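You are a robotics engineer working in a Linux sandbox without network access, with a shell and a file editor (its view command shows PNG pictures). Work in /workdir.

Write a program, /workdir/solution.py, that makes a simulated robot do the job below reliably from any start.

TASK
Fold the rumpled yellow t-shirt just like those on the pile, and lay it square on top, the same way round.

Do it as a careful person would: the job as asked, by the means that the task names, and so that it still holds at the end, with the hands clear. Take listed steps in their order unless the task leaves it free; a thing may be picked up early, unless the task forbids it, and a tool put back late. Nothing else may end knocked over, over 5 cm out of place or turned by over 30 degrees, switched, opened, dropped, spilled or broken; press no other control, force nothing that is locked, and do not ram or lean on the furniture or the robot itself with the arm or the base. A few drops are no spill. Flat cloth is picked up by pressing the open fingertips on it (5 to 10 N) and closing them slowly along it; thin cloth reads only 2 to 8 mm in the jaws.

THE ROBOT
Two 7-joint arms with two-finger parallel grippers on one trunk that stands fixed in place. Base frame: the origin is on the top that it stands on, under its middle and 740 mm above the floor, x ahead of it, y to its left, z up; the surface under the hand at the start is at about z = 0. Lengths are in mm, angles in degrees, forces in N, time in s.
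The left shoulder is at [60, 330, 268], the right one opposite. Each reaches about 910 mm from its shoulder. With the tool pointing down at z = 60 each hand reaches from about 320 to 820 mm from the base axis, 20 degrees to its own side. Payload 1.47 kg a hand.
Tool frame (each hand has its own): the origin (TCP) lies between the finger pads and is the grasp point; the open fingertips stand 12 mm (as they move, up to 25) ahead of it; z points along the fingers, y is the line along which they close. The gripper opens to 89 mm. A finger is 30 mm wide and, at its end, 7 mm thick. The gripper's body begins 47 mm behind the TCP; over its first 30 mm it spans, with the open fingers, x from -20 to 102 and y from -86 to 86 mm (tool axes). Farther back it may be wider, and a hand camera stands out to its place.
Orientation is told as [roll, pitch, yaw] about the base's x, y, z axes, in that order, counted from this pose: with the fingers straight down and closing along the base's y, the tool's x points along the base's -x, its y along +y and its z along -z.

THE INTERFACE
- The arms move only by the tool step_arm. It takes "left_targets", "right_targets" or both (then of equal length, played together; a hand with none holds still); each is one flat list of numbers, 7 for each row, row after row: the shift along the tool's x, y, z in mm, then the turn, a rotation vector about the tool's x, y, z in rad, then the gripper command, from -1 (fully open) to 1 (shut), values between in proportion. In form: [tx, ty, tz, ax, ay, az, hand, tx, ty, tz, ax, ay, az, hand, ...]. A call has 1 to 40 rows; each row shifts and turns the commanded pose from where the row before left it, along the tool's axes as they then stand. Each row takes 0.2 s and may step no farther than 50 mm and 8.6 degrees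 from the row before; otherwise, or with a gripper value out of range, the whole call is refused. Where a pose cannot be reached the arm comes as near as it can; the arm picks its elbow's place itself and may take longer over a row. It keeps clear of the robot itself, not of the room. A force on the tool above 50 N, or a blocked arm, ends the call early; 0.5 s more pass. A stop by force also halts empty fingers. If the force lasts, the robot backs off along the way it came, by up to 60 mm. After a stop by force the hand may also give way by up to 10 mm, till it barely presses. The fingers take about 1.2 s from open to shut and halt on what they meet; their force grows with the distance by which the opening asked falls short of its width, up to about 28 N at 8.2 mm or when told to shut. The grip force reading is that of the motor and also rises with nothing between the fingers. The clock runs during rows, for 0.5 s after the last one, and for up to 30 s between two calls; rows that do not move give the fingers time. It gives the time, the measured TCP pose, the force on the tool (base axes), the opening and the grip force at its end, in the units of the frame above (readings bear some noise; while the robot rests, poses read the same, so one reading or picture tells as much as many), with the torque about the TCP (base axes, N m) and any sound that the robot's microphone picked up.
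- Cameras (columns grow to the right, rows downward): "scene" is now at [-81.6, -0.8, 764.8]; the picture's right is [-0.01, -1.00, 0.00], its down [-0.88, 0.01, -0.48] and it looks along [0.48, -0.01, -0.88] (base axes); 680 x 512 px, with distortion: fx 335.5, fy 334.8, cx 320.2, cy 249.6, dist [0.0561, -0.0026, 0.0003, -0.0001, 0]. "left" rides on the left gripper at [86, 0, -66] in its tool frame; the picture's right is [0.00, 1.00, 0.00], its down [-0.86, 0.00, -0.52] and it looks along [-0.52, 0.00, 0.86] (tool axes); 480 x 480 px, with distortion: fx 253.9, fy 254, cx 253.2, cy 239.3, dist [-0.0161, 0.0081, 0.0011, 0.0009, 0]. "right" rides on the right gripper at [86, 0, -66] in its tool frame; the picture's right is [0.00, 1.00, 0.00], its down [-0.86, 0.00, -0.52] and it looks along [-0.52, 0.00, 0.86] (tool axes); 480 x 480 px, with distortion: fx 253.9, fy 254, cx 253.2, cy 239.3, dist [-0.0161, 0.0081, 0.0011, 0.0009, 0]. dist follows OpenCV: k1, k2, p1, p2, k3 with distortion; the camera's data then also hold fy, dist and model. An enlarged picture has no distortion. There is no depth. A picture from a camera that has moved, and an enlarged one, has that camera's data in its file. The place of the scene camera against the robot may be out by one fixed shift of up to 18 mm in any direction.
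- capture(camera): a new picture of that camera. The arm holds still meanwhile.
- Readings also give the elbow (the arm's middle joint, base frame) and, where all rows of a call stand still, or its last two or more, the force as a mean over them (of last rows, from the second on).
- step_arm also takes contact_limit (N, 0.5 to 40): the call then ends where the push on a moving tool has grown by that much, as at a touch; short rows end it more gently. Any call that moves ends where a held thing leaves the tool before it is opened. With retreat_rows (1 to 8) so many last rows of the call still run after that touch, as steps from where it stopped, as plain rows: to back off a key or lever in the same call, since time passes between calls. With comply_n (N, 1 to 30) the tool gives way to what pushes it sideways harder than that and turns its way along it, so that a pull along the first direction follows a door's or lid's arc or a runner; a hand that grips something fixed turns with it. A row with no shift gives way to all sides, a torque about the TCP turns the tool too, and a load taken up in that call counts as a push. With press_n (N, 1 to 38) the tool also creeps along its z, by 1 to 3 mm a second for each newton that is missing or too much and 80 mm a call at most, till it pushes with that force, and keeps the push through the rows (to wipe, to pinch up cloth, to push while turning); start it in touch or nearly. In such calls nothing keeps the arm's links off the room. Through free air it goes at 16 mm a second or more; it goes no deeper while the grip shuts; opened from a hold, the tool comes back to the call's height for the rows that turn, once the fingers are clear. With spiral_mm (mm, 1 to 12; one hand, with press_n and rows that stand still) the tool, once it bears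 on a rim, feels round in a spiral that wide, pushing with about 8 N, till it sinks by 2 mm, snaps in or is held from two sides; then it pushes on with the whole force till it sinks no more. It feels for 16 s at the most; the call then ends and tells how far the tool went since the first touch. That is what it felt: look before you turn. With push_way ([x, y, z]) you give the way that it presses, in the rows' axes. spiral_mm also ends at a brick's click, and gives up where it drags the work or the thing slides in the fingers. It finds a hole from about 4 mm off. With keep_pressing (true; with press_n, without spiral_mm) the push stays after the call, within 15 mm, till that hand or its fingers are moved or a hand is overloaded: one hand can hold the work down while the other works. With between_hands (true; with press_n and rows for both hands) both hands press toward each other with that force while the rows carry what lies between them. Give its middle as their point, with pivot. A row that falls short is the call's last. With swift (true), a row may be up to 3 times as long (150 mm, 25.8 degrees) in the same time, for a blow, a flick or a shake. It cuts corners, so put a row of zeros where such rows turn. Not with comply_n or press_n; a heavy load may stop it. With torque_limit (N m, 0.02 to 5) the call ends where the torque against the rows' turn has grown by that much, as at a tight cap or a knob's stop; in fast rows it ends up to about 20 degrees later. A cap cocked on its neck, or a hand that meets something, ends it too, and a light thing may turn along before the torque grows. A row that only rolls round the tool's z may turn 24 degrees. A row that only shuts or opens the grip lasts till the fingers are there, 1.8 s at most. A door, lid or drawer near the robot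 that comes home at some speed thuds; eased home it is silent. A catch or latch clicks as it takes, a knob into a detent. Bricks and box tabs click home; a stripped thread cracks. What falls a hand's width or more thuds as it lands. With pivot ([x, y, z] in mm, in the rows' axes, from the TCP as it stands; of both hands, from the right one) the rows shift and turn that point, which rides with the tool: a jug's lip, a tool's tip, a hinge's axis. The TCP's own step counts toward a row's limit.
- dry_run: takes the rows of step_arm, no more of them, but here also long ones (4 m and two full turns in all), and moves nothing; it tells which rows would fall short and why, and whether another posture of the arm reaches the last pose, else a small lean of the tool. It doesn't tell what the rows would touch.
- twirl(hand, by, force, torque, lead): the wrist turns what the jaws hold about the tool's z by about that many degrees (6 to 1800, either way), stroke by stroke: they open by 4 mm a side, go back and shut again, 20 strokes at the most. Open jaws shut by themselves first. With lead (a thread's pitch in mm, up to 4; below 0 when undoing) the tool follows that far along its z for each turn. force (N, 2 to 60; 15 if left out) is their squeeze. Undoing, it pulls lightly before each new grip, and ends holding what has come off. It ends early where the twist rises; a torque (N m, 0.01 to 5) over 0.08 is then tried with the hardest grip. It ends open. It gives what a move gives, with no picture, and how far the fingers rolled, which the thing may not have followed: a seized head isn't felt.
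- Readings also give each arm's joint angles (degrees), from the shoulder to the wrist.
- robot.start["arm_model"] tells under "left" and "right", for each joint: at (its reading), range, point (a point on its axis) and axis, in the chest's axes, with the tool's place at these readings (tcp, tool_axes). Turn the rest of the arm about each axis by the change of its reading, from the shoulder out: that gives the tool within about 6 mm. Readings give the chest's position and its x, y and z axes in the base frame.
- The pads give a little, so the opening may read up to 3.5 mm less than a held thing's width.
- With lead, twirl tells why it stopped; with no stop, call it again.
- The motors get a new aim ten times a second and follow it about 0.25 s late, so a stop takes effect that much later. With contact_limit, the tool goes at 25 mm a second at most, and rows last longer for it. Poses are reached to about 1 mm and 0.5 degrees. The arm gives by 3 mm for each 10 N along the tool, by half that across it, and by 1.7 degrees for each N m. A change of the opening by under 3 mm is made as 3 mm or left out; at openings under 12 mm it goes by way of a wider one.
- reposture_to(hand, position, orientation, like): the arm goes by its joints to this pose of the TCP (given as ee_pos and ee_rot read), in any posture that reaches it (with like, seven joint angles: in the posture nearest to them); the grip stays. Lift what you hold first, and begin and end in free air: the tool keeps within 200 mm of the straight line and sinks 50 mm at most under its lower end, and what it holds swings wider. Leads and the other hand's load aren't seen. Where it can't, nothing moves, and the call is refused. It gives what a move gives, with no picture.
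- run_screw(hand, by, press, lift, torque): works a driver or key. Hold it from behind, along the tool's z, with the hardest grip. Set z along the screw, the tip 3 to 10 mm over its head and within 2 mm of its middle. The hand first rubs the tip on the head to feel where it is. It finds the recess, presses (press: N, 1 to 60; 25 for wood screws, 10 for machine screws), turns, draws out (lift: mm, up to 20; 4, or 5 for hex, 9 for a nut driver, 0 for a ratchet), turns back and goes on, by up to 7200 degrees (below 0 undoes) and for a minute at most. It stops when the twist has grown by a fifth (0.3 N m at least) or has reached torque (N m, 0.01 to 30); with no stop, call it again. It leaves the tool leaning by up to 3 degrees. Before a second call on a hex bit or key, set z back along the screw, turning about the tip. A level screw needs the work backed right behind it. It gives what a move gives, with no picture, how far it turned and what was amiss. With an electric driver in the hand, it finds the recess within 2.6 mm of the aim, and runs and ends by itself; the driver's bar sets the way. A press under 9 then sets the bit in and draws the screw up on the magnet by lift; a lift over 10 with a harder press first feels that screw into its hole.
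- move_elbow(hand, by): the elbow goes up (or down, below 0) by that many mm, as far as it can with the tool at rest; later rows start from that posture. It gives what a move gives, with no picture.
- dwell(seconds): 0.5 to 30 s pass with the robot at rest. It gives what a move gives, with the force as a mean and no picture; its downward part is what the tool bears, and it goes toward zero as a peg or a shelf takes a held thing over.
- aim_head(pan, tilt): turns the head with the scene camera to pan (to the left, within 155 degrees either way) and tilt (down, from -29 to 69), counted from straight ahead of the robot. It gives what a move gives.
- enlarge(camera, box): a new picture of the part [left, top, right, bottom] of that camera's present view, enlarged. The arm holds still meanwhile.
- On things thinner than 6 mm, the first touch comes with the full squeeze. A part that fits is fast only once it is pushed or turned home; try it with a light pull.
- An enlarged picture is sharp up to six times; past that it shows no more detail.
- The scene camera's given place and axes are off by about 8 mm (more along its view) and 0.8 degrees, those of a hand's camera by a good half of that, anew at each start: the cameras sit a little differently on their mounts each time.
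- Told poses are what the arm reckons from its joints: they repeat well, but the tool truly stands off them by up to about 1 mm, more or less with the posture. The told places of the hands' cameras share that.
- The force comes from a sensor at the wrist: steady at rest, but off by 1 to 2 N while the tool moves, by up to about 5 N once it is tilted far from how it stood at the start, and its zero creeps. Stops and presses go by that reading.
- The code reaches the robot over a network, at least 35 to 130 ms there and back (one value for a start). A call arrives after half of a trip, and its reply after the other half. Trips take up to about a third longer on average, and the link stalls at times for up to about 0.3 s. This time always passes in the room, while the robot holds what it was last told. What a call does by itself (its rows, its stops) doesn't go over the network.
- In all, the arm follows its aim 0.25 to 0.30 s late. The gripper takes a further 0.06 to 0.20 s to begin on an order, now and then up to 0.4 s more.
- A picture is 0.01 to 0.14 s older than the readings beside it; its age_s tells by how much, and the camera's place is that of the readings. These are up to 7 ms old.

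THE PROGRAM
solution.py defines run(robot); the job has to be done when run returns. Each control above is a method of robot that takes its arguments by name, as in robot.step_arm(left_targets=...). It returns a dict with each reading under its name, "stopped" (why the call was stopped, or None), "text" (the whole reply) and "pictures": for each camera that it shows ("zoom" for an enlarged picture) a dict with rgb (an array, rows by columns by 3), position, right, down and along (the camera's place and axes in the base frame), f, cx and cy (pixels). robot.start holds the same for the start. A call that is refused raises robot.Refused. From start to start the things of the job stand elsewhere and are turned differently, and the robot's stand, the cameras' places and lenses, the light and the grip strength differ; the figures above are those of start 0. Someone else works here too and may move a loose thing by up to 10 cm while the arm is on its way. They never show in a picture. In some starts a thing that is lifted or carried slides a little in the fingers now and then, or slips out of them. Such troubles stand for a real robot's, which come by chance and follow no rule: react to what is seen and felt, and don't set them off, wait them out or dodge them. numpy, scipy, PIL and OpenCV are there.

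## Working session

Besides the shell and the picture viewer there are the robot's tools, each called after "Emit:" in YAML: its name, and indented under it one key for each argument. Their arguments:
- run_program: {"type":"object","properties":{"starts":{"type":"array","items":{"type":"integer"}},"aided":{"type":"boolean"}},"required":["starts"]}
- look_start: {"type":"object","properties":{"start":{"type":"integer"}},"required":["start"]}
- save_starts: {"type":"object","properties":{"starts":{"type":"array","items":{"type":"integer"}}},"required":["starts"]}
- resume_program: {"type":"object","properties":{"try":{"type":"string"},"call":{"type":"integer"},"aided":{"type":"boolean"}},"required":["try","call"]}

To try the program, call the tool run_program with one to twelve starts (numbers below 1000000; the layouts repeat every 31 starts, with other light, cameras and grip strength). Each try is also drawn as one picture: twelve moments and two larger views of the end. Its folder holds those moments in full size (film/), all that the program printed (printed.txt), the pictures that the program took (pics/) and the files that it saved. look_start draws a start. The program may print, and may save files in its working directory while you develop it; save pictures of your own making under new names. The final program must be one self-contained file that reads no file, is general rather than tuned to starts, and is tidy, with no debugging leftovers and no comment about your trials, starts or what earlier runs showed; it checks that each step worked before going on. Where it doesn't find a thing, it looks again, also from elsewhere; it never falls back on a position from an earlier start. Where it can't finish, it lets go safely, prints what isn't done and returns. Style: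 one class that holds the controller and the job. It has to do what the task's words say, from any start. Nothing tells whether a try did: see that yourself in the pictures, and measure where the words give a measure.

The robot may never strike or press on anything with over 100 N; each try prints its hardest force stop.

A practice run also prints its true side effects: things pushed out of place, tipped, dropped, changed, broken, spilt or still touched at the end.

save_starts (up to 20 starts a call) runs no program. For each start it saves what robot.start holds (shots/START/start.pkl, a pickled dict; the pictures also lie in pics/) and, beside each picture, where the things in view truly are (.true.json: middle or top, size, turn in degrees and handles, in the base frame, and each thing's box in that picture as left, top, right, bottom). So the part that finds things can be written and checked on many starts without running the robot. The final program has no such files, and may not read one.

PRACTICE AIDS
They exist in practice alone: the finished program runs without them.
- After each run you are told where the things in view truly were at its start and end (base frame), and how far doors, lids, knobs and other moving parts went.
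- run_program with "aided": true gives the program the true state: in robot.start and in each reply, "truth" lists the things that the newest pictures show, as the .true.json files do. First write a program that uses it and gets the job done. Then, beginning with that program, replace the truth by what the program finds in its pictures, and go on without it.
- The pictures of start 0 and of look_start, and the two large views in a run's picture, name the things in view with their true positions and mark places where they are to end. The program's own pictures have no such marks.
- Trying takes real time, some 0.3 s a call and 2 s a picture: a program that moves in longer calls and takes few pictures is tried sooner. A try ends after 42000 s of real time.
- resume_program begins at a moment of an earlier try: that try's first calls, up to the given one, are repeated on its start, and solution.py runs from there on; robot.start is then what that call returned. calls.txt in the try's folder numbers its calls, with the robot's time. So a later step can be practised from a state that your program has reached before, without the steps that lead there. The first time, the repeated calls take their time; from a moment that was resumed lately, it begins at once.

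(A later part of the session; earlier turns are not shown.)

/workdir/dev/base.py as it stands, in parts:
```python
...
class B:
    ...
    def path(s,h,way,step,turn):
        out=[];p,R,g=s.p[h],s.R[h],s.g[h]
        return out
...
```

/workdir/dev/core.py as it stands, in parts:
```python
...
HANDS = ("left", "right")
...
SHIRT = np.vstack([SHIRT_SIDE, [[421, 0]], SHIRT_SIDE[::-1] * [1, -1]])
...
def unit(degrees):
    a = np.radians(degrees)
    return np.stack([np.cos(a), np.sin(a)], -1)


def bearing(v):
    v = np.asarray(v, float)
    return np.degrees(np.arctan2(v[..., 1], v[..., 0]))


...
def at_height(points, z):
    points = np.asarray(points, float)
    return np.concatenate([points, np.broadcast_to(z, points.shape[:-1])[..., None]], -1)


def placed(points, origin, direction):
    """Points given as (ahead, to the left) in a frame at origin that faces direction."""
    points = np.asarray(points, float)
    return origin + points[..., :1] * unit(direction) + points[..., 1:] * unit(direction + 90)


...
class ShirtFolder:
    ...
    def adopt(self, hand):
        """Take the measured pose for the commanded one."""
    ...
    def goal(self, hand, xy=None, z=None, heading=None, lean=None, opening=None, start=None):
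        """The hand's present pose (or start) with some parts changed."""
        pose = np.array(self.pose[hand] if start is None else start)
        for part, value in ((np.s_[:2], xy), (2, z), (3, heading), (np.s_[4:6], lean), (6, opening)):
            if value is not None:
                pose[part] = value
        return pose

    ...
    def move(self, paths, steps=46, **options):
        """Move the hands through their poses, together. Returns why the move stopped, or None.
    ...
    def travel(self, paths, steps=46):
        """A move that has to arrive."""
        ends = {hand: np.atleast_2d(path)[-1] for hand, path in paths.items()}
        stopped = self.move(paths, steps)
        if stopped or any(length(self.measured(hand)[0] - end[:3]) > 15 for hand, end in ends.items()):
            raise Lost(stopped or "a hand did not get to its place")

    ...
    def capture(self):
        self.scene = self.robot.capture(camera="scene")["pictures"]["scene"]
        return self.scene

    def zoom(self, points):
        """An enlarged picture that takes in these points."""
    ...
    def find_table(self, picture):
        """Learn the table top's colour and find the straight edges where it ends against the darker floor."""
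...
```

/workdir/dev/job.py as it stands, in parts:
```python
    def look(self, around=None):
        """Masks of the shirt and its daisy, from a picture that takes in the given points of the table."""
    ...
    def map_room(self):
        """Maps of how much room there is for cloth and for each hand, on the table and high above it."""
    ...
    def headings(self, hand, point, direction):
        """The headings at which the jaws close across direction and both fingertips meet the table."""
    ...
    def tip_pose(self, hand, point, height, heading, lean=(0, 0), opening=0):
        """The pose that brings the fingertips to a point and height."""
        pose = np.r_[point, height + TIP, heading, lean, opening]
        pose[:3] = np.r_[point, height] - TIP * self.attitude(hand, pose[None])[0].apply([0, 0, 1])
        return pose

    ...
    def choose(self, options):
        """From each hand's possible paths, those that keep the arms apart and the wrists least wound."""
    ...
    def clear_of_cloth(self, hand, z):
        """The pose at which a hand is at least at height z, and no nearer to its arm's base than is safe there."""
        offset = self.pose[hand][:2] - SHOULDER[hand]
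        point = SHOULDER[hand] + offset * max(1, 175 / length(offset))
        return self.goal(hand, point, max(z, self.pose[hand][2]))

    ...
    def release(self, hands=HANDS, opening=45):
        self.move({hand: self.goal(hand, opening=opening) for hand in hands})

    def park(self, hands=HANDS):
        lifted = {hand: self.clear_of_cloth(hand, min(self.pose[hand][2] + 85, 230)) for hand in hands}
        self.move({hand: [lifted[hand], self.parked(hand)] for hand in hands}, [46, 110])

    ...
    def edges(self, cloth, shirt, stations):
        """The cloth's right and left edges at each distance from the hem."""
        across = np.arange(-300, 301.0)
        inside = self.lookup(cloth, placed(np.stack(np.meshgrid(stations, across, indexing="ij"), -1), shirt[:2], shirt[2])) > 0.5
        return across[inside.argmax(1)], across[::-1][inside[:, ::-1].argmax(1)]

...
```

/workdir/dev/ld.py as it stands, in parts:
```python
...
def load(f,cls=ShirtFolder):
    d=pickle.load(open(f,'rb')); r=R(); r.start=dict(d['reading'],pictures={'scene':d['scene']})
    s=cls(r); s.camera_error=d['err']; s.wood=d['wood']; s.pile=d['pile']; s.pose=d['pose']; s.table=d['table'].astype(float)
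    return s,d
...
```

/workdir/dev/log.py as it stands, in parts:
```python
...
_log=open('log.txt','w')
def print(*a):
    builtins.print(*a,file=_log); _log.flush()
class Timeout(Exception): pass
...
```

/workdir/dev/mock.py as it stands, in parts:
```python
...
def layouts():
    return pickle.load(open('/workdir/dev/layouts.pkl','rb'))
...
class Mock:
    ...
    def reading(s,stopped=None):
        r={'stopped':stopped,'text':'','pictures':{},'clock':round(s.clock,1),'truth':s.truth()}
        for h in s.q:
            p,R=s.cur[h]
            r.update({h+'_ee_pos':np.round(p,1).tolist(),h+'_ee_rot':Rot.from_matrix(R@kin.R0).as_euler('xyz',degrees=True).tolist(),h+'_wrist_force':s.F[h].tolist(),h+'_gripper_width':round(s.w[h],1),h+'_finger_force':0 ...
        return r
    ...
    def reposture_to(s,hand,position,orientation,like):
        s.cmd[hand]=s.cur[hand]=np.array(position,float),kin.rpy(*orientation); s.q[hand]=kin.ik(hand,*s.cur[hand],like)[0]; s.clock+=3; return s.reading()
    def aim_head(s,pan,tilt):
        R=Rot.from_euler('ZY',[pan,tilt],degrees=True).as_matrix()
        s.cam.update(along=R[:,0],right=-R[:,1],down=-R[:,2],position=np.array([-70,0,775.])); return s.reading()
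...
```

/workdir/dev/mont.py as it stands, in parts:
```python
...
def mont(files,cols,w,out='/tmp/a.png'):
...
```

View /tmp/a.png

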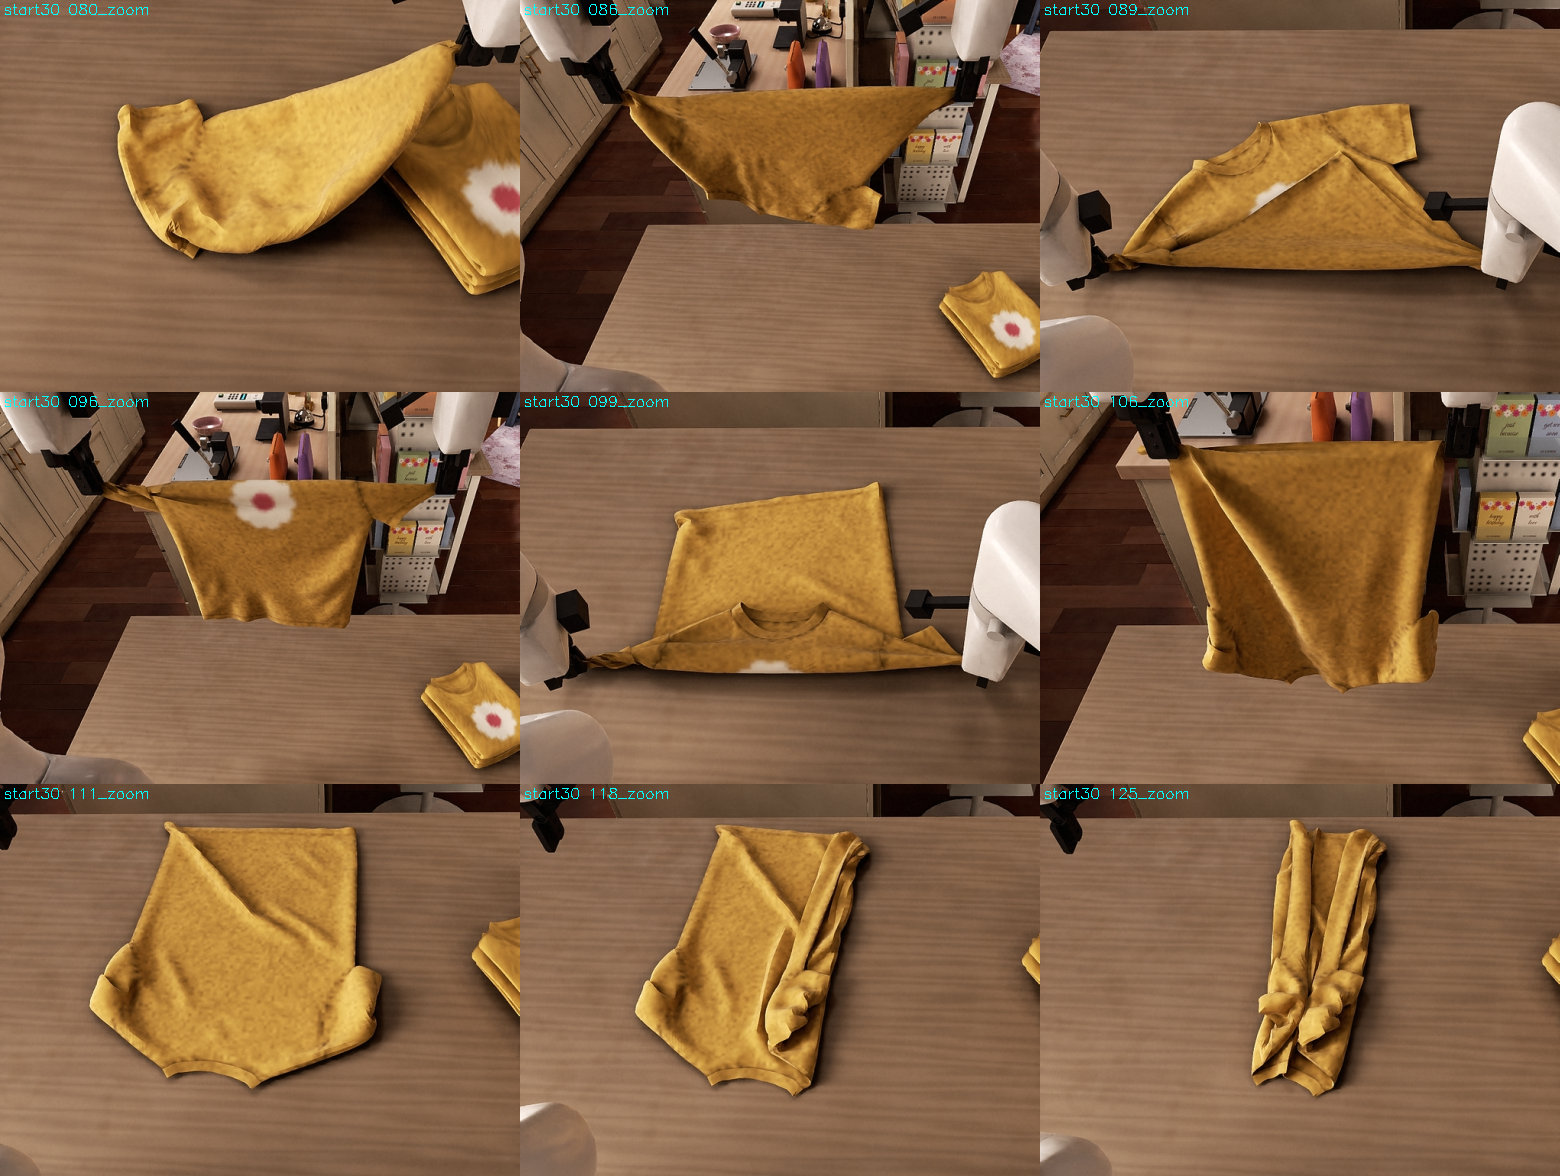

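```bash
cd /workdir; sed -n 218,256p runs/009_start30/log.txt | cut -c1-200; cat dev/e4.py | head -50; ls -la --time-style=full-iso runs/007_start13 runs/008_start12 | head -40; tail -2 runs/007_start13/calls.txt runs/008_start12/calls.txt; python3 -c "
import pickle,numpy as np
L=pickle.load(open('dev/layouts.pkl','rb'))
for i in range(31): print(i,np.round(L[i]['pile']),np.round(L[i]['table']).tolist())"
```

```text
     r [480, -184, 520, 90, 0, 0, 0] at [478.6, -62.6, 515.5] miss 121.5 F [0.1, 2.4, 0.0] w 2.7 7.1 q [31, 13, 2, 53, 0, 108, -57]
zoom ([[481.0, 285.0, 491.0], [480.0, -56.0, 503.0], [497.0, -53.0, 150.0], [496.0, 285.0, 183.0]], [480.0, 139.0, 108.0], 0.12)
hanging 316 456.0 0
place [664.  84. 180.] 1588 [ 42.  42.  85.  36.  18.  36.  36.  40.  21. 134.]
t=213.9 {'swift': True} rows=29 
     l [650, 238, 36, 50, 0, 0, 0] at [648.4, 240.4, 35.6] miss 2.8 F [-0.5, -2.3, -0.3] w 4.4 27.8 q [14, 38, -7, 96, 6, 46, 55]
     r [650, -70, 36, 130, 0, 0, 0] at [647.0, -71.7, 36.3] miss 3.5 F [0.1, 2.4, 0.0] w 2.7 7.4 q [26, 47, -3, 81, 3, 53, -107]
t=215.6  rows=1 
     l [648, 240, 36, 50, 0, 0, 45] at [649.0, 241.0, 35.1] miss 1.0 F [-0.2, 0.3, -0.1] w 44.7 0.1 q [15, 38, -7, 97, 6, 46, 55]
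     r [647, -72, 36, 130, -1, 0, 45] at [648.6, -74.3, 35.7] miss 3.1 F [0.0, 0.0, 0.4] w 45.1 0.0 q [26, 47, -3, 81, 3, 53, -108]
t=218.6 {'swift': True} rows=9 
     l [370, 340, 330, 0, 0, 0, 50] at [369.2, 340.1, 328.6] miss 1.6 F [-0.2, 0.4, -0.1] w 50.8 0.1 q [14, -34, -11, 131, -7, 83, 5]
     r [370, -340, 330, 0, 0, 0, 50] at [370.0, -339.5, 330.7] miss 0.9 F [0.1, 0.0, 0.1] w 51.2 0.0 q [16, -34, -13, 130, -7, 84, 6]
zoom ([[671.0, 263.0, 3.0], [655.0, -51.0, 8.0], [349.0, -50.0, 1.0], [380.0, 262.0, 1.0]], [250.0, 138.0, 2.0], 0.88)
dump L11
flat [669.  98. 175.] 739 0.997 0.0
side 1 47 [array([ -3., 147.]), array([349., 191.])]
t=221.8 {'swift': True} rows=11 
     r [647, -34, 30, -50, 0, 0, 50] at [646.6, -33.3, 30.3] miss 0.3 F [-0.2, 0.0, 0.1] w 51.2 0.1 q [27, 50, -1, 76, 0, 54, 76]
     l [312, -44, 30, -110, 0, 0, 50] at [312.1, -43.1, 28.8] miss 2.1 F [-0.9, 0.0, 2.6] w 50.8 0.1 q [52, 17, 4, 133, -3, 30, -51]
t=230.3 {'press_n': 7} rows=6 
     r [647, -34, 30, -50, 0, 0, 0] at [646.8, -32.7, 26.4] miss 4.2 F [-3.5, -1.0, 7.9] w 3.1 7.1 q [27, 51, -1, 75, 1, 54, 76]
     l [312, -44, 29, -110, 0, 0, 0] at [313.9, -45.8, 30.5] miss 3.1 F [2.1, 0.4, 7.5] w 4.8 28.4 q [52, 17, 4, 133, -4, 30, -51]
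t=232.6  rows=8 
     r [649, 42, 44, -50, -2, -20, 0] at [648.6, 41.7, 38.9] miss 4.7 F [-2.7, 0.2, 0.5] w 2.7 6.1 q [41, 64, -8, 51, -9, 68, 91]
     l [325, 110, 43, -110, -2, -20, 0] at [322.5, 112.3, 41.4] miss 3.3 F [2.4, -0.9, 0.5] w 4.4 27.5 q [38, -3, -1, 159, 53, 21, -122]
t=234.0  rows=1 
     r [649, 42, 39, -50, -1, -20, 40] at [649.6, 41.2, 38.3] miss 1.3 F [-0.1, -0.1, 0.1] w 39.9 0.1 q [41, 64, -8, 50, -9, 69, 90]
     l [322, 112, 41, -110, -2, -20, 40] at [321.9, 112.0, 40.0] miss 1.6 F [0.1, 0.0, 0.1] w 39.7 0.1 q [38, -3, -1, 159, 52, 21, -120]
t=236.9 {'swift': True} rows=8 
     r [370, -340, 330, 0, 0, 0, 50] at [369.7, -340.6, 328.3] miss 1.8 F [-0.2, -0.1, 0.3] w 51.2 0.1 q [25, -36, -19, 130, -11, 84, 10]
     l [370, 340, 330, 0, 0, 0, 50] at [371.3, 337.8, 329.4] miss 2.6 F [0.0, 0.2, -0.5] w 49.6 0.0 q [-11, -32, 7, 130, 3, 83, -5]
zoom ([[676.0, 257.0, 2.0], [634.0, 16.0, 11.0], [323.0, 84.0, 9.0], [380.0, 262.0, 1.0]], [249.0, 143.0, 2.0], 0.64)
dump L12
edges [-149. -150. -152. -153. -155. -158. -160. -162. -180. -188. -190. -170.
 -128.] [91. 82. 78. 77. 79. 74. 68. 67. 63. 60. 59. 58. 59.]
side -1 200 [array([   3., -156.]), array([ 339., -188.])]
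t=240.7 {'swift': True} rows=11 
     l [664, 241, 30, 40, 0, 0, 50] at [664.7, 241.5, 31.7] miss 1.9 F [-0.2, 0.3, -0.4] w 49.6 0.0 q [-2, 41, 12, 92, -11, 47, 55]


class Exp(Logged):
    def look(s,name):
        pic=s.zoom(at_height([[x,s.y0+y] for x in(100,700) for y in(-380,380)],0))
        s.dump(name,pic=pic)
        return s.see_shirt(pic)
    def grasp_pose(s,h,tip,d,final,others={},inset=20,op=50):
        p=tip-inset*unit(d); best=None
        for hd in s.headings(h,p,d):
            pose=np.r_[p,TIP+6,hd,0,0,op]
            end=hd+wrap(final-d)
            cost=max(abs(s.twist(h,pose)),abs(end))+5*max(0,30-s.clearance({h:pose,**others}))
            if best is None or cost<best[0]: best=cost,pose
        s.outward[h]=d-best[1][3]
        print('grasp',h,tip,round(d),np.round(best[1]),round(best[0]))
        return best[1]
    def facing(s,h,xy,d):
        hd=s.pose[h][3]+wrap(d-s.outward[h]-s.pose[h][3]); a=bearing(np.array(xy)-SHOULDER[h])
        return np.clip(hd,a-150,a+150)
    def pair(s,x,z,w,splay=0):
        return {h:s.goal(h,(xy:=np.array([x,s.y0+SIDE[h]*w/2])),z,s.facing(h,xy,SIDE[h]*(90+splay)),lean=(0,0)) for h in HANDS}
    def width(s): return length(s.pose['left'][:2]-s.pose['right'][:2])
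    def which(s,p):
        t=s.truth(); P=np.array(t['own_corners']+[t['neck']],float)[:,:len(p)]
        d=length(P-p); return int(np.argmin(d)),round(d.min())
    def job(s):
        for h in HANDS: s.set_posture(h)
        r=s.robot.aim_head(pan=0,tilt=52); s.reading=r
        s.scene=s.robot.capture(camera='scene')['pictures']['scene']
        s.calibrate()
        s.move({h:s.parked(h) for h in HANDS},100)
        s.scene=s.robot.capture(camera='scene')['pictures']['scene']
        s.find_table(s.scene); s.pile=s.find_pile(s.scene,62)
        pic=s.zoom(at_height(s.pile[:2]+[[-190,-190],[190,190],[-190,190],[190,-190]],62)); s.dump('pile',pic=pic)
        s.pile=s.find_pile(pic,62)
        print([x for x in s.reading['truth'] if 'folded' in x['name']][:1])
        s.y0=max(0,s.pile[1]+420) if s.pile[1]<0 else min(0,s.pile[1]-420)
        var=int(s.truth()['centre'][0]+s.truth()['centre'][1])%4
        cloth,_=s.look('heap'); tips=s.tips(cloth); print('tips',[(t[0],round(t[1]),round(t[2])) for t in tips],'var',var)
        neck=np.array(s.truth()['neck'][:2])
        tip=min(tips,key=lambda t:length(t[0]-neck)) if var else min(tips,key=lambda t:length(t[0]-s.truth()['own_corners'][3][:2]))
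        h='left' if tip[0][1]>s.y0*0.5 else 'right'; o=OTHER[h]
        s.pinch({h:s.grasp_pose(h,tip[0],tip[1],90*SIDE[h])})
        xy=np.array([400,s.y0-SIDE[h]*110])
        s.travel({h:[s.goal(h,z=250),s.goal(h,xy,570,s.facing(h,xy,90*SIDE[h]))]})
        s.move({h:[s.pose[h]]*2})
        p=s.pose[h][:3]; drop,_=s.see_hanging(p+[0,40,0],p-[0,40,0]); print('drop',drop,s.which(p))
        s.travel({h:[s.goal(h,xy+[0,SIDE[h]*15],min(570,drop+30)),s.goal(h,xy+[0,SIDE[h]*330],max(70,drop-220))]},30)
        cloth,_=s.look('drag')
runs/007_start13:
total 1252
drwxr-xr-x  4 agent agent    4096 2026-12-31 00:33:20.973206941 +0000 .
drwxr-xr-x 36 agent agent    4096 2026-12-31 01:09:21.053109934 +0000 ..
-rw-r--r--  1 agent agent    2183 1970-01-01 00:00:00.000000000 +0000 calls.txt
drwxr-xr-x  2 agent agent    4096 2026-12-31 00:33:20.957206942 +0000 film
-rw-r--r--  1 agent agent 1216580 1970-01-01 00:00:00.000000000 +0000 film.png
-rw-r--r--  1 agent agent    6020 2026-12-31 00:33:11.511677544 +0000 log.txt
drwxr-xr-x  2 agent agent    4096 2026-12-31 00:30:30.225642740 +0000 pics
-rw-r--r--  1 agent agent       0 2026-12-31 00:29:33.780062327 +0000 printed.txt
-rw-r--r--  1 agent agent   30843 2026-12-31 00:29:33.235938397 +0000 solution.py

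runs/008_start12:
total 1064
drwxr-xr-x  4 agent agent    4096 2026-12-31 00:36:57.085197236 +0000 .
drwxr-xr-x 36 agent agent    4096 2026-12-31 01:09:21.053109934 +0000 ..
-rw-r--r--  1 agent agent    2183 1970-01-01 00:00:00.000000000 +0000 calls.txt
drwxr-xr-x  2 agent agent    4096 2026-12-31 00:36:57.065197237 +0000 film
-rw-r--r--  1 agent agent 1027712 1970-01-01 00:00:00.000000000 +0000 film.png
-rw-r--r--  1 agent agent    6136 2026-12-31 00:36:46.797775979 +0000 log.txt
drwxr-xr-x  2 agent agent    4096 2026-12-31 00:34:30.656228545 +0000 pics
-rw-r--r--  1 agent agent       0 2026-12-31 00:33:51.833205555 +0000 printed.txt
-rw-r--r--  1 agent agent   30843 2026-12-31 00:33:51.310080641 +0000 solution.py
0 [ 280. -265.  -29.] [[686.0, 540.0], [-109.0, 526.0], [-88.0, -670.0], [707.0, -657.0]]
1 [ 518. -266.   68.] [[132.0, 593.0], [-437.0, 34.0], [402.0, -820.0], [971.0, -261.0]]
2 [ 302. -238.   31.] [[638.0, 736.0], [-161.0, 736.0], [-162.0, -469.0], [638.0, -470.0]]
3 [ 302. -350.    3.] [[667.0, 506.0], [-133.0, 499.0], [-122.0, -698.0], [678.0, -691.0]]
4 [ 274. -212.   -4.] [[-123.0, 686.0], [-144.0, -532.0], [656.0, -546.0], [677.0, 672.0]]
5 [ 318. -359.  -25.] [[690.0, 536.0], [-110.0, 536.0], [-111.0, -656.0], [689.0, -656.0]]
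6 [ 515. -295.   21.] [[63.0, 672.0], [-491.0, 89.0], [380.0, -737.0], [933.0, -154.0]]
7 [ 328. -267.  -19.] [[698.0, 574.0], [-101.0, 574.0], [-102.0, -644.0], [698.0, -644.0]]
8 [305. 484. 201.] [[764.0, 806.0], [-60.0, 806.0], [-61.0, -394.0], [764.0, -394.0]]
9 [ 390. -361.   25.] [[-92.0, 563.0], [-102.0, -625.0], [687.0, -632.0], [697.0, 556.0]]
10 [646. 104.  96.] [[902.0, 376.0], [-298.0, 377.0], [-298.0, -415.0], [902.0, -416.0]]
11 [331. 433. 207.] [[779.0, 696.0], [-49.0, 689.0], [-38.0, -538.0], [790.0, -531.0]]
12 [ 261. -313.    2.] [[688.0, 551.0], [-112.0, 544.0], [-102.0, -653.0], [698.0, -646.0]]
13 [ 280. -408.  -22.] [[710.0, 556.0], [-96.0, 556.0], [-97.0, -646.0], [710.0, -646.0]]
14 [ 367. -277.   -6.] [[579.0, 586.0], [-221.0, 579.0], [-210.0, -621.0], [590.0, -614.0]]
15 [303. 436. 197.] [[626.0, 707.0], [-174.0, 700.0], [-163.0, -494.0], [637.0, -487.0]]
16 [ 301. -444.   -4.] [[-136.0, 516.0], [-168.0, -693.0], [632.0, -714.0], [664.0, 495.0]]
17 [391. 372. 151.] [[678.0, 675.0], [-99.0, 662.0], [-78.0, -538.0], [699.0, -525.0]]
18 [ 320. -341.   30.] [[-196.0, 539.0], [-206.0, -655.0], [594.0, -662.0], [604.0, 532.0]]
19 [ 280. -205.  -18.] [[588.0, 574.0], [-212.0, 574.0], [-213.0, -610.0], [587.0, -610.0]]
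20 [ 373. -374.  -26.] [[687.0, 483.0], [-113.0, 469.0], [-92.0, -743.0], [708.0, -729.0]]
21 [ 396. -252.   -7.] [[642.0, 587.0], [-158.0, 580.0], [-147.0, -620.0], [653.0, -613.0]]
22 [ 283. -331.   18.] [[-136.0, 512.0], [-146.0, -679.0], [654.0, -686.0], [664.0, 505.0]]
23 [379. 208. 163.] [[747.0, 609.0], [-51.0, 602.0], [-40.0, -595.0], [758.0, -588.0]]
24 [ 321. -415.  -16.] [[678.0, 520.0], [-122.0, 520.0], [-123.0, -674.0], [677.0, -674.0]]
25 [ 331. -249.   13.] [[710.0, 556.0], [-96.0, 556.0], [-97.0, -646.0], [710.0, -646.0]]
26 [ 293. -505.   19.] [[596.0, 472.0], [-203.0, 473.0], [-204.0, -736.0], [596.0, -736.0]]
27 [ 380. -116.  -10.] [[654.0, 710.0], [-146.0, 710.0], [-147.0, -496.0], [653.0, -496.0]]
28 [ 403. -310.   12.] [[715.0, 555.0], [-98.0, 547.0], [-88.0, -682.0], [725.0, -675.0]]
29 [ 399. -183.   -4.] [[-134.0, 728.0], [-155.0, -469.0], [645.0, -482.0], [666.0, 714.0]]
30 [ 367. -325.   27.] [[684.0, 605.0], [-116.0, 598.0], [-105.0, -593.0], [695.0, -586.0]]tail: option used in invalid context -- 2
```

```bash
cd /workdir/dev; cp job.py job_v1.py; cat > mkres.py <<'EOF'
"""usage: mkres.py PKL script.py : builds solution.py for a resume with the state of that dump"""
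import sys,pickle,numpy as np
d=pickle.load(open(sys.argv[1],'rb'))
state=f"STATE=dict(err={d['err'].tolist()},wood={d['wood'].tolist()},pile={d['pile'].tolist()})\n"
boot='''
class Resumed(Logged):
    limit=2000
    def __init__(s,robot):
        st=robot.start; cap=robot.capture(camera='scene'); st.setdefault('pictures',{})['scene']=cap['pictures']['scene']
        super().__init__(robot); s.reading=cap
        s.camera_error=np.array(STATE['err']); s.pile=np.array(STATE['pile'])
        for h in HANDS: s.adopt(h); s.pose[h][6]=s.reading[h+'_gripper_width'] if s.reading[h+'_gripper_width']>20 else 0
        s.find_table(s.scene); s.wood=np.array(STATE['wood']); s.map_room()
    def cam(s,*hands):
        for h in hands: s.robot.capture(camera=h)
def run(robot):
    import traceback
    try: Exp(robot).script()
    except Exception: print(traceback.format_exc())
'''
src=''.join(open('/workdir/dev/'+f).read() for f in('core.py','job.py','log.py'))+state+boot+open(sys.argv[2]).read()
open('/workdir/solution.py','w').write(src)
EOF
cat > x1.py <<'EOF'
class Exp(Resumed):
    def pinch(s,poses,hover=90):
        paths={}
        for hand,pose in poses.items():
            paths[hand]=[s.clear_of_cloth(hand,hover),s.goal(hand,z=hover,start=pose),s.goal(hand,z=pose[2]+14,start=pose),pose]
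        s.travel(paths,[60,100,36,14])
        rows={h:[s.goal(h,z=s.pose[h][2]-0.2*(i%2==0),opening=f*p[6]) for i,f in enumerate((1,1,.8,.6,.4,.2,0,0,0))] for h,p in poses.items()}
        s.move(rows,press_n=7)
    def under(s,F,side,stations,c=92,W=50,H=170,lean=45):
        out=unit(F[2]+90*side); pts=placed([[x,c*side] for x in stations],F[:2],F[2]); al=unit(bearing(pts[1]-pts[0]))
        plans=[]
        for order in(HANDS,HANDS[::-1]):
            opt={}
            for h,p,k in zip(order,pts,(-1,1)):
                q=p+4*k*al
                opt[h]=[[s.tip_pose(h,p,6,hd,(0,0),W),s.tip_pose(h,q-30*out,30,hd),s.tip_pose(h,q-(H-20)*out,H-20,hd),
                         s.tip_pose(h,q-70*out,58,hd,-lean/2*out),s.tip_pose(h,q-14*out,14,hd,-lean*out)] for hd in s.headings(h,p,F[2])]
            plans.append(s.choose(opt))
        cost,P=min(plans,key=lambda p:p[0]); print('under',side,cost,{h:np.round(p).tolist() for h,p in P.items()})
        s.pinch({h:p[0] for h,p in P.items()})
        s.travel({h:p[1:3] for h,p in P.items()},30)
        s.zoom(at_height(placed(SHIRT,F[:2],F[2]),np.array([0,150]*7+[0]))); s.cam(*HANDS)
        s.travel({h:p[3:] for h,p in P.items()},22)
        s.zoom(at_height(placed(SHIRT,F[:2],F[2]),0))
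        s.release(HANDS,24)
        s.move({h:s.goal(h,s.pose[h][:2]+45*out,s.pose[h][2]+6) for h in HANDS},20)
        s.park()
        cloth,_=s.look(placed(SHIRT,F[:2],F[2])); print('edges',*s.edges(cloth,F,np.arange(30.,391,30)),sep='\n')
    def script(s):
        F=np.array([669,98,175.])
        s.under(F,1,(14,392))
        s.under(F,-1,(14,392))
EOF
python3 mkres.py ../runs/009_start30/L11.pkl x1.py
```

```text
(no output)
```

Emit:
resume_program:
  try: "009_start30"
  call: 86
  aided: true

```text
start 30: the program ran to its end; ended at 219 s after 1 calls; force stops 0; side effects: none; picture: runs/010_start30/film.png
truly, at the start (base frame, mm): daisy t-shirt middle [351.0, 123.0, 26.0], its own corners (two of the hem, then the upper outer ends) [[370.0, 122.0, 1.0], [320.0, 166.0, 1.0], [288.0, 194.0, 5.0], [436.0, 73.0, 1.0]], the middle of its top edge [316.0, 232.0, 1.0], 24% lying open; folded daisy t-shirt middle [367.0, -325.0, 52.0], turned -63.0 degrees; folded daisy t-shirt middle [369.0, -323.0, 31.0], turned -61.0 degrees; folded daisy t-shirt middle [368.0, -331.0, 10.0], turned -64.0 degrees
truly, at the end (base frame, mm): daisy t-shirt middle [442.0, 116.0, 5.0], its own corners (two of the hem, then the upper outer ends) [[671.0, 263.0, 3.0], [655.0, -51.0, 8.0], [349.0, -50.0, 1.0], [380.0, 262.0, 1.0]], the middle of its top edge [250.0, 138.0, 2.0], 88% lying open; folded daisy t-shirt middle [367.0, -325.0, 52.0], turned -63.0 degrees; folded daisy t-shirt middle [369.0, -323.0, 31.0], turned -61.0 degrees; folded daisy t-shirt middle [368.0, -331.0, 10.0], turned -64.0 degrees
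```

```bash
cd /workdir; cat runs/010_start30/log.txt runs/010_start30/printed.txt | tail -30
```

```text
Traceback (most recent call last):
  File "solution.py", line 1160, in run
    try: Exp(robot).script()
         ~~~^^^^^^^
  File "solution.py", line 1154, in __init__
    for h in HANDS: s.adopt(h); s.pose[h][6]=s.reading[h+'_gripper_width'] if s.reading[h+'_gripper_width']>20 else 0
                    ~~~~~~~^^^
  File "solution.py", line 141, in adopt
    position, turn = self.measured(hand)
                     ~~~~~~~~~~~~~^^^^^^
  File "solution.py", line 136, in measured
    turn = Rotation.from_euler("xyz", self.reading[hand + "_ee_rot"], degrees=True)
                                      ~~~~~~~~~~~~^^^^^^^^^^^^^^^^^^
KeyError: 'left_ee_rot'
```

```bash
cd /workdir/dev; sed -i "s/super().__init__(robot); s.reading=cap/super().__init__(robot); s.reading=robot.dwell(seconds=0.5)/" mkres.py; python3 mkres.py ../runs/009_start30/L11.pkl x1.py
cat > mockres.py <<'EOF'
"""run the resume build on the mock, with a flat shirt: mockres.py start x y dir"""
import sys,os,shutil,numpy as np,mock,kin
st=int(sys.argv[1]); F=np.array(list(map(float,sys.argv[2:5])))
out='/tmp/mock/res'; shutil.rmtree(out,ignore_errors=True); os.makedirs(out); os.chdir(out)
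G={}; exec(open('/workdir/solution.py').read(),G)
m=mock.Mock(st,out); m.err*=0; G['STATE']['err']=[0]*6; G['STATE']['wood']=[.22,.26,5.1]
m.X=np.c_[G['placed'](m.V*[1,-1],F[:2],F[2]),np.full(len(m.V),2.)]
m.aim_head(0,52)
for h,k in(('left',1),('right',-1)): m.reposture_to(h,[370,340*k,330],[0,0,180],[0,-31,0,129,0,82,0])
G['run'](m); os.system('cut -c1-200 log.txt | tail -%s'%(sys.argv[5] if len(sys.argv)>5 else 12))
EOF
python3 mockres.py 30 669 98 175
```

```text
     r [647, -41, 37, -5, 4, 45, 24] at [646.8, -40.9, 37.3] miss 0.0 F [0.0, 0.0, 0.0] w 24.0 0 q [-5, 48, 27, 96, 45, 34, -20]
t=20.3 {'swift': True} rows=7 
     l [370, 340, 330, 0, 0, 0, 50] at [370.0, 340.0, 330.0] miss 0.0 F [0.0, 0.0, 0.0] w 50.0 0 q [37, -39, -27, 129, -17, 86, 16]
     r [370, -340, 330, 0, 0, 0, 50] at [370.0, -340.0, 330.0] miss 0.0 F [0.0, 0.0, 0.0] w 50.0 0 q [-9, -33, 5, 130, 3, 83, -5]
zoom ([[683.0, 256.0, 2.0], [671.0, 69.0, 2.0], [354.0, 379.0, 2.0], [333.0, 158.0, 2.0]], [254.0, 134.0, 9.0], 0)
dump L01
Traceback (most recent call last):
  File "<string>", line 1160, in run
  File "<string>", line 1192, in script
  File "<string>", line 1189, in under
TypeError: print() got an unexpected keyword argument 'sep'
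```

```bash
cd /workdir/dev; sed -i 's/^def print(\*a):/def print(*a,**k):/; s/builtins.print(\*a,file=_log)/builtins.print(*a,file=_log,**k)/' log.py; python3 mkres.py ../runs/009_start30/L11.pkl x1.py; python3 mockres.py 30 669 98 175 3
```

```text
edges
[-82. -85. -75. -74. -76. -73. -72. -76. -75. -81. -80. -83. -87.]
[77. 80. 81. 81. 80. 78. 79. 82. 84. 83. 90. 84. 85.]
```

Emit:
resume_program:
  try: "009_start30"
  call: 86
  aided: true

```text
start 30: the program ran to its end; ended at 262 s after 26 calls; force stops 0; side effects: none; picture: runs/011_start30/film.png
truly, at the start (base frame, mm): daisy t-shirt middle [351.0, 123.0, 26.0], its own corners (two of the hem, then the upper outer ends) [[370.0, 122.0, 1.0], [320.0, 166.0, 1.0], [288.0, 194.0, 5.0], [436.0, 73.0, 1.0]], the middle of its top edge [316.0, 232.0, 1.0], 24% lying open; folded daisy t-shirt middle [367.0, -325.0, 52.0], turned -63.0 degrees; folded daisy t-shirt middle [369.0, -323.0, 31.0], turned -61.0 degrees; folded daisy t-shirt middle [368.0, -331.0, 10.0], turned -64.0 degrees
truly, at the end (base frame, mm): daisy t-shirt middle [440.0, 123.0, 8.0], its own corners (two of the hem, then the upper outer ends) [[667.0, 196.0, 2.0], [667.0, 48.0, 2.0], [329.0, 158.0, 4.0], [319.0, 131.0, 5.0]], the middle of its top edge [246.0, 128.0, 2.0], 57% lying open; folded daisy t-shirt middle [367.0, -325.0, 52.0], turned -63.0 degrees; folded daisy t-shirt middle [369.0, -323.0, 31.0], turned -61.0 degrees; folded daisy t-shirt middle [368.0, -331.0, 10.0], turned -64.0 degrees
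```

```bash
cd /workdir; cut -c1-190 runs/011_start30/log.txt | tail -70; ls runs/011_start30/pics; cat dev/mont.py; python3 -c "
import sys,glob;sys.path.insert(0,'dev')
from mont import mont
mont([f for f in sorted(glob.glob('runs/011_start30/pics/*.png')) if 'scene' not in f and '000_' not in f],5,400)"
```

```text
edge 0.0 216 451.5
edge 90.0 280 601.5
edge 180.0 26 298.5
edge 270.0 291 595.5
place [280.  96.   0.] 94 [ 53.  50.  44. 126.  80. 132. 111.]
under 1 32.39399894333719 {'right': [[647.0, 8.0, 31.0, -5.0, 0.0, 0.0, 50.0], [654.0, 37.0, 55.0, -5.0, 0.0, 0.0, 0.0], [657.0, 151.0, 173.0, -5.0, 0.0, 0.0, 0.0], [656.0, 68.0, 81.0, -5.0,
t=223.2 {'swift': True} rows=10 
     r [647, 8, 31, -5, 0, 0, 50] at [648.7, 7.3, 31.5] miss 2.0 F [-0.1, 0.0, 0.4] w 51.2 0.1 q [30, 55, 0, 67, 0, 58, 35]
     l [270, 41, 30, -5, 0, 0, 50] at [268.4, 40.7, 31.6] miss 2.4 F [0.1, 0.1, -0.2] w 50.8 0.0 q [28, 3, 25, 152, -3, 25, 51]
t=228.5 {'press_n': 7} rows=9 
     r [647, 8, 30, -5, 0, 0, 0] at [651.0, 8.8, 27.0] miss 5.3 F [-0.4, -0.3, 7.5] w 3.6 27.6 q [30, 56, 0, 66, 0, 58, 35]
     l [268, 41, 31, -5, 0, 0, 0] at [270.4, 39.2, 27.3] miss 4.8 F [0.2, 1.8, 8.4] w 4.8 16.4 q [29, 5, 25, 152, -5, 23, 53]
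t=231.0  rows=8 
     r [657, 151, 173, -5, 0, 0, 0] at [655.5, 150.6, 167.5] miss 5.8 F [-0.6, 0.2, 0.9] w 3.6 28.1 q [38, 53, 1, 54, -1, 54, 44]
     l [280, 190, 174, -5, 0, 0, 0] at [278.9, 191.4, 171.7] miss 3.1 F [0.1, 0.1, -0.5] w 4.4 28.3 q [23, -41, 9, 160, 7, 61, 21]
zoom ([[675.0, 252.0, 2.0], [672.0, 142.0, 112.0], [324.0, 158.0, 12.0], [379.0, 261.0, 1.0]], [253.0, 195.0, 80.0], 0.33)
t=234.9  rows=10 
     r [651, 4, 31, -5, 4, 45, 0] at [650.6, 4.2, 31.1] miss 0.4 F [-0.5, -0.1, 0.6] w 3.6 28.1 q [-5, 54, 34, 92, 34, 28, -10]
     l [266, 38, 31, -5, 4, 45, 0] at [267.1, 37.4, 30.5] miss 1.2 F [-0.1, 0.4, -0.2] w 4.0 27.9 q [36, 35, 34, 114, -34, 84, 87]
zoom ([[675.0, 252.0, 2.0], [664.0, 42.0, 2.0], [327.0, 157.0, 3.0], [379.0, 261.0, 1.0]], [249.0, 117.0, 2.0], 0.68)
t=237.2  rows=1 
     l [266, 38, 31, -5, 4, 45, 24] at [267.2, 37.4, 30.6] miss 1.2 F [-0.1, 1.0, 1.2] w 23.9 0.0 q [37, 36, 33, 114, -34, 84, 87]
     r [651, 4, 31, -5, 4, 45, 24] at [650.6, 2.9, 30.9] miss 1.1 F [-0.6, 0.0, 0.5] w 23.5 0.0 q [-6, 54, 34, 92, 34, 28, -10]
t=238.5  rows=3 
     l [262, -7, 37, -5, 4, 45, 24] at [263.4, -7.2, 36.2] miss 1.6 F [-0.3, 0.4, -0.1] w 23.9 0.0 q [42, 41, 33, 104, -34, 90, 87]
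     r [647, -41, 37, -5, 4, 45, 24] at [646.4, -41.8, 37.8] miss 1.1 F [-0.5, 0.5, 0.8] w 23.5 0.1 q [-12, 50, 35, 97, 35, 30, -14]
t=241.3 {'swift': True} rows=7 
     l [370, 340, 330, 0, 0, 0, 50] at [369.7, 338.7, 329.4] miss 1.5 F [-0.5, 0.5, -0.3] w 50.4 0.1 q [11, -34, -9, 130, -6, 83, 4]
     r [370, -340, 330, 0, 0, 0, 50] at [370.5, -340.0, 331.3] miss 1.4 F [-0.1, 0.1, 0.2] w 50.4 0.1 q [-29, -36, 20, 130, 11, 84, -14]
zoom ([[675.0, 252.0, 2.0], [665.0, 42.0, 1.0], [327.0, 157.0, 3.0], [379.0, 261.0, 1.0]], [248.0, 118.0, 2.0], 0.69)
dump L01
edges
[-150. -148. -147. -149. -148. -149. -149. -148. -168. -171. -174. -164.
 -118.]
[99. 98. 97. 97. 98. 97. 97. 96. 94. 93. 94. 94. 93.]
under -1 168.93070599071055 {'right': [[655.0, 184.0, 28.0, 29.0, 0.0, 0.0, 50.0], [658.0, 156.0, 53.0, 29.0, 0.0, 0.0, 0.0], [653.0, 40.0, 174.0, 29.0, 0.0, 0.0, 0.0], [653.0, 123.0, 81.0, 
t=245.6 {'swift': True} rows=12 
     r [655, 184, 28, 29, 0, 0, 50] at [656.6, 183.5, 29.9] miss 2.1 F [-0.7, -0.4, 4.2] w 50.8 0.4 q [26, 72, 33, 50, -41, 45, 28]
     l [287, 224, 30, -5, 0, 0, 50] at [287.0, 223.9, 29.7] miss 0.9 F [0.0, 0.1, -0.2] w 50.4 0.0 q [21, -15, 6, 173, 4, 22, 18]
t=250.0 {'press_n': 7} rows=9 
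     r [655, 184, 28, 29, 0, 0, 0] at [659.1, 184.0, 30.2] miss 4.2 F [-0.3, -1.5, 7.0] w 3.6 16.7 q [26, 72, 33, 49, -41, 45, 27]
     l [287, 224, 30, -5, 0, 0, 0] at [288.9, 222.8, 27.3] miss 4.0 F [0.0, -0.2, 6.8] w 4.0 27.7 q [20, -14, 6, 173, 3, 21, 18]
t=252.5  rows=8 
     r [653, 40, 174, 29, 0, 0, 0] at [651.9, 41.0, 170.3] miss 4.3 F [-0.2, -0.2, 0.4] w 3.6 16.5 q [15, 55, 36, 51, -30, 78, 14]
     l [269, 75, 174, -5, 0, 0, 0] at [268.9, 74.8, 171.3] miss 3.2 F [-0.2, 0.3, -0.5] w 3.6 27.9 q [31, -24, 18, 149, 10, 55, 38]
zoom ([[662.0, 65.0, 94.0], [665.0, 44.0, 2.0], [327.0, 158.0, 4.0], [316.0, 110.0, 41.0]], [238.0, 72.0, 59.0], 0.23)
t=255.9  rows=10 
     r [651, 181, 33, 29, -4, -45, 0] at [651.7, 181.0, 31.9] miss 1.4 F [-0.4, 0.0, 0.9] w 3.6 16.9 q [45, 78, 14, 34, -54, 62, 41]
     l [283, 227, 31, -5, -4, -45, 0] at [283.0, 228.4, 31.4] miss 1.0 F [0.2, -0.3, 0.0] w 4.0 27.9 q [50, -6, -58, 167, 61, 46, -67]
zoom ([[669.0, 156.0, 2.0], [663.0, 46.0, 2.0], [329.0, 158.0, 4.0], [319.0, 131.0, 5.0]], [245.0, 127.0, 2.0], 0.53)
t=257.3  rows=1 
     l [283, 227, 31, -5, -4, -45, 24] at [282.9, 228.2, 31.4] miss 0.8 F [-0.1, 0.0, 0.0] w 23.9 0.0 q [50, -6, -58, 167, 60, 46, -67]
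     r [651, 181, 33, 29, -4, -45, 24] at [652.2, 180.9, 34.2] miss 1.6 F [0.3, 0.2, 3.1] w 23.5 0.1 q [45, 77, 14, 34, -54, 62, 42]
t=258.8  rows=3 
     l [287, 272, 37, -5, -4, -45, 24] at [286.6, 273.2, 37.1] miss 1.1 F [0.0, 0.0, 0.0] w 23.9 0.0 q [43, -6, -62, 165, 49, 50, -66]
     r [655, 225, 39, 29, -4, -45, 24] at [655.0, 224.7, 36.9] miss 2.4 F [-0.5, 0.3, 0.5] w 23.5 0.0 q [46, 77, 11, 37, -59, 50, 50]
t=262.2 {'swift': True} rows=9 
     l [370, 340, 330, 0, 0, 0, 50] at [368.3, 342.6, 329.1] miss 3.2 F [-0.2, 0.1, 0.2] w 50.4 0.0 q [11, -34, -10, 130, -5, 83, 4]
     r [370, -340, 330, 0, 0, 0, 50] at [369.0, -339.2, 330.3] miss 1.3 F [-0.1, 0.1, 0.1] w 50.0 0.0 q [-6, -33, 3, 130, 2, 83, -4]
zoom ([[667.0, 196.0, 2.0], [667.0, 48.0, 2.0], [329.0, 158.0, 4.0], [319.0, 131.0, 5.0]], [246.0, 128.0, 2.0], 0.57)
dump L02
edges
[-128. -118. -117. -114. -110. -107. -103. -100. -101. -103. -106. -106.
 -105.]
[93. 92. 91. 91. 92. 93. 93. 94. 92. 95. 98. 98. 99.]
114_zoom.json
114_zoom.png
115_scene.json
115_scene.png
121_zoom.json
121_zoom.png
122_left.json
122_left.png
123_right.json
123_right.png
125_zoom.json
125_zoom.png
129_zoom.json
129_zoom.png
134_zoom.json
134_zoom.png
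135_left.json
135_left.png
136_right.json
136_right.png
138_zoom.json
138_zoom.png
143_zoom.json
143_zoom.png
import sys,glob,cv2,numpy as np,os
def mont(files,cols,w,out='/tmp/a.png'):
    ims=[]
    for f in files:
        im=cv2.imread(f) if isinstance(f,str) else f
        h=int(w*0.755); s=min(w/im.shape[1],h/im.shape[0])
        r=cv2.resize(im,None,fx=s,fy=s,interpolation=cv2.INTER_AREA)
        c=np.zeros((h,w,3),'uint8');c[:r.shape[0],:r.shape[1]]=r[:h,:w]
        if isinstance(f,str):
            p=f.split('/');cv2.putText(c,[x for x in p if 'start' in x][0][4:]+' '+p[-1][:-4],(3,14),0,0.5,(255,255,0),1)
        ims.append(c)
    while len(ims)%cols: ims.append(ims[0]*0)
    cv2.imwrite(out,np.vstack([np.hstack(ims[i:i+cols]) for i in range(0,len(ims),cols)]))
if __name__=='__main__':
    mont(sys.argv[3:],int(sys.argv[1]),int(sys.argv[2]))
```

View /tmp/a.png

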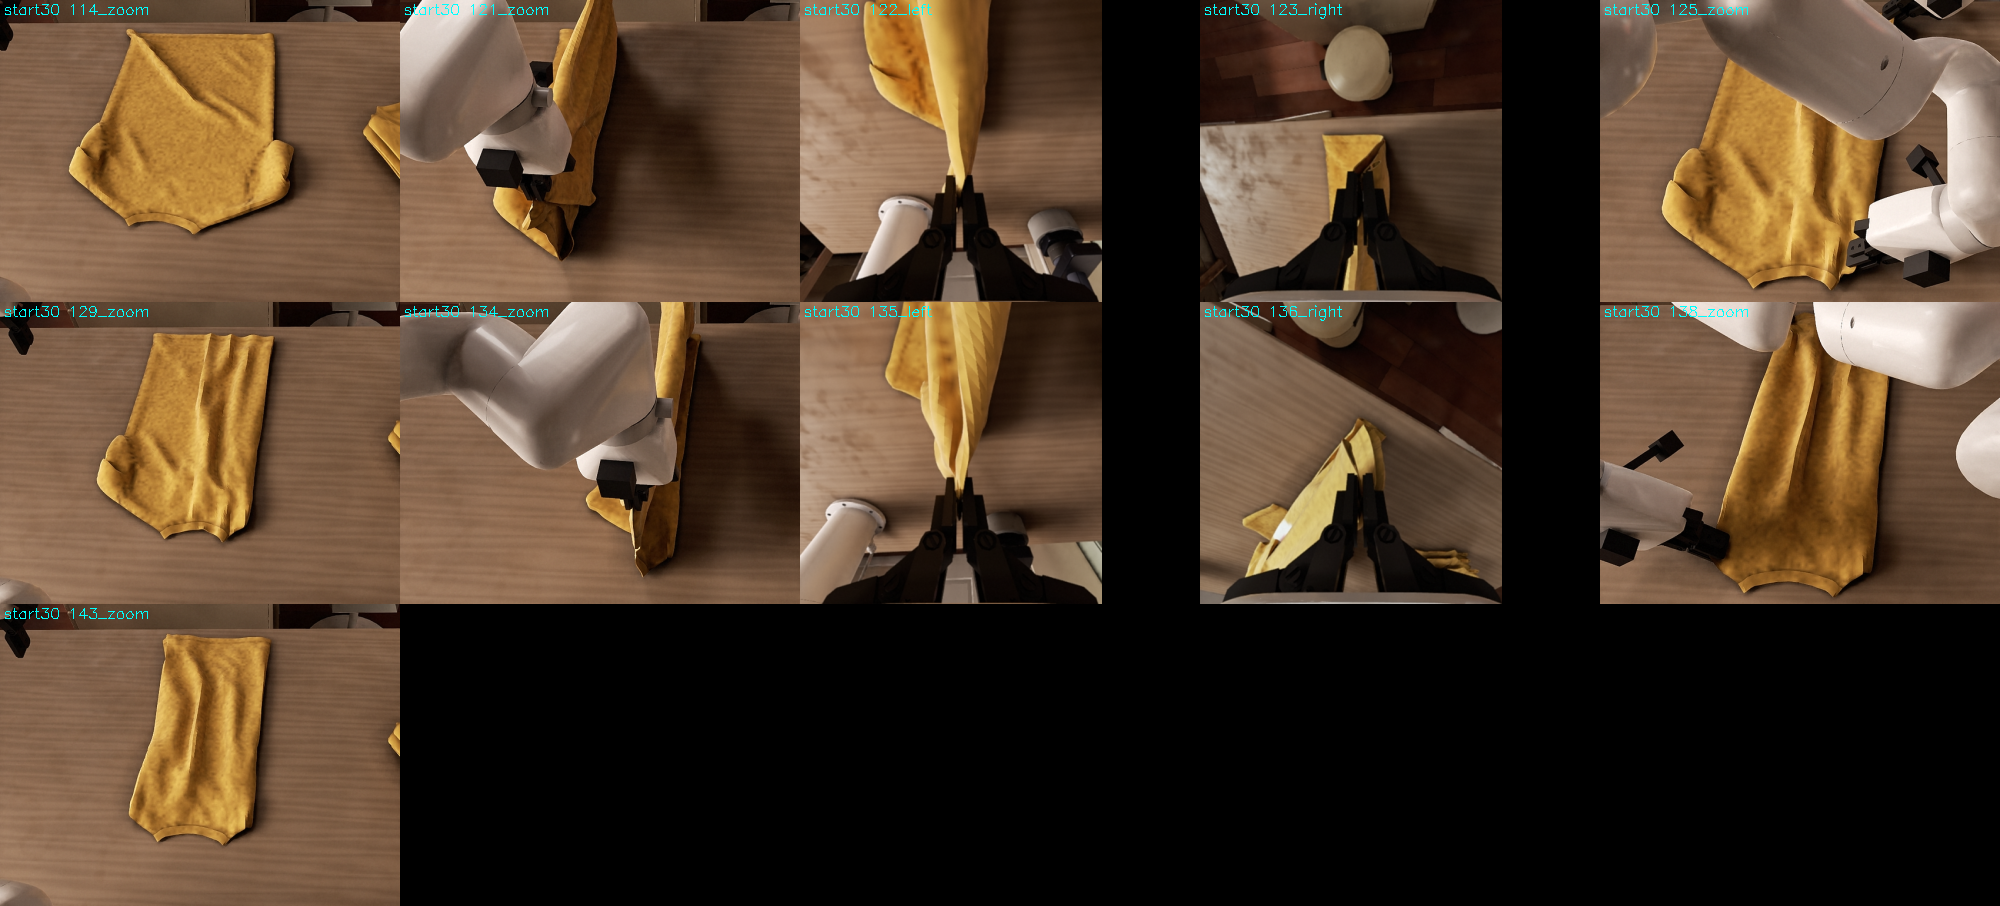

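```bash
cd /workdir; python3 dev/mont.py 3 660 runs/011_start30/pics/{129,143,125}_zoom.png runs/011_start30/pics/{123,136}_right.png runs/011_start30/pics/135_left.png
```

```text
(no output)
```

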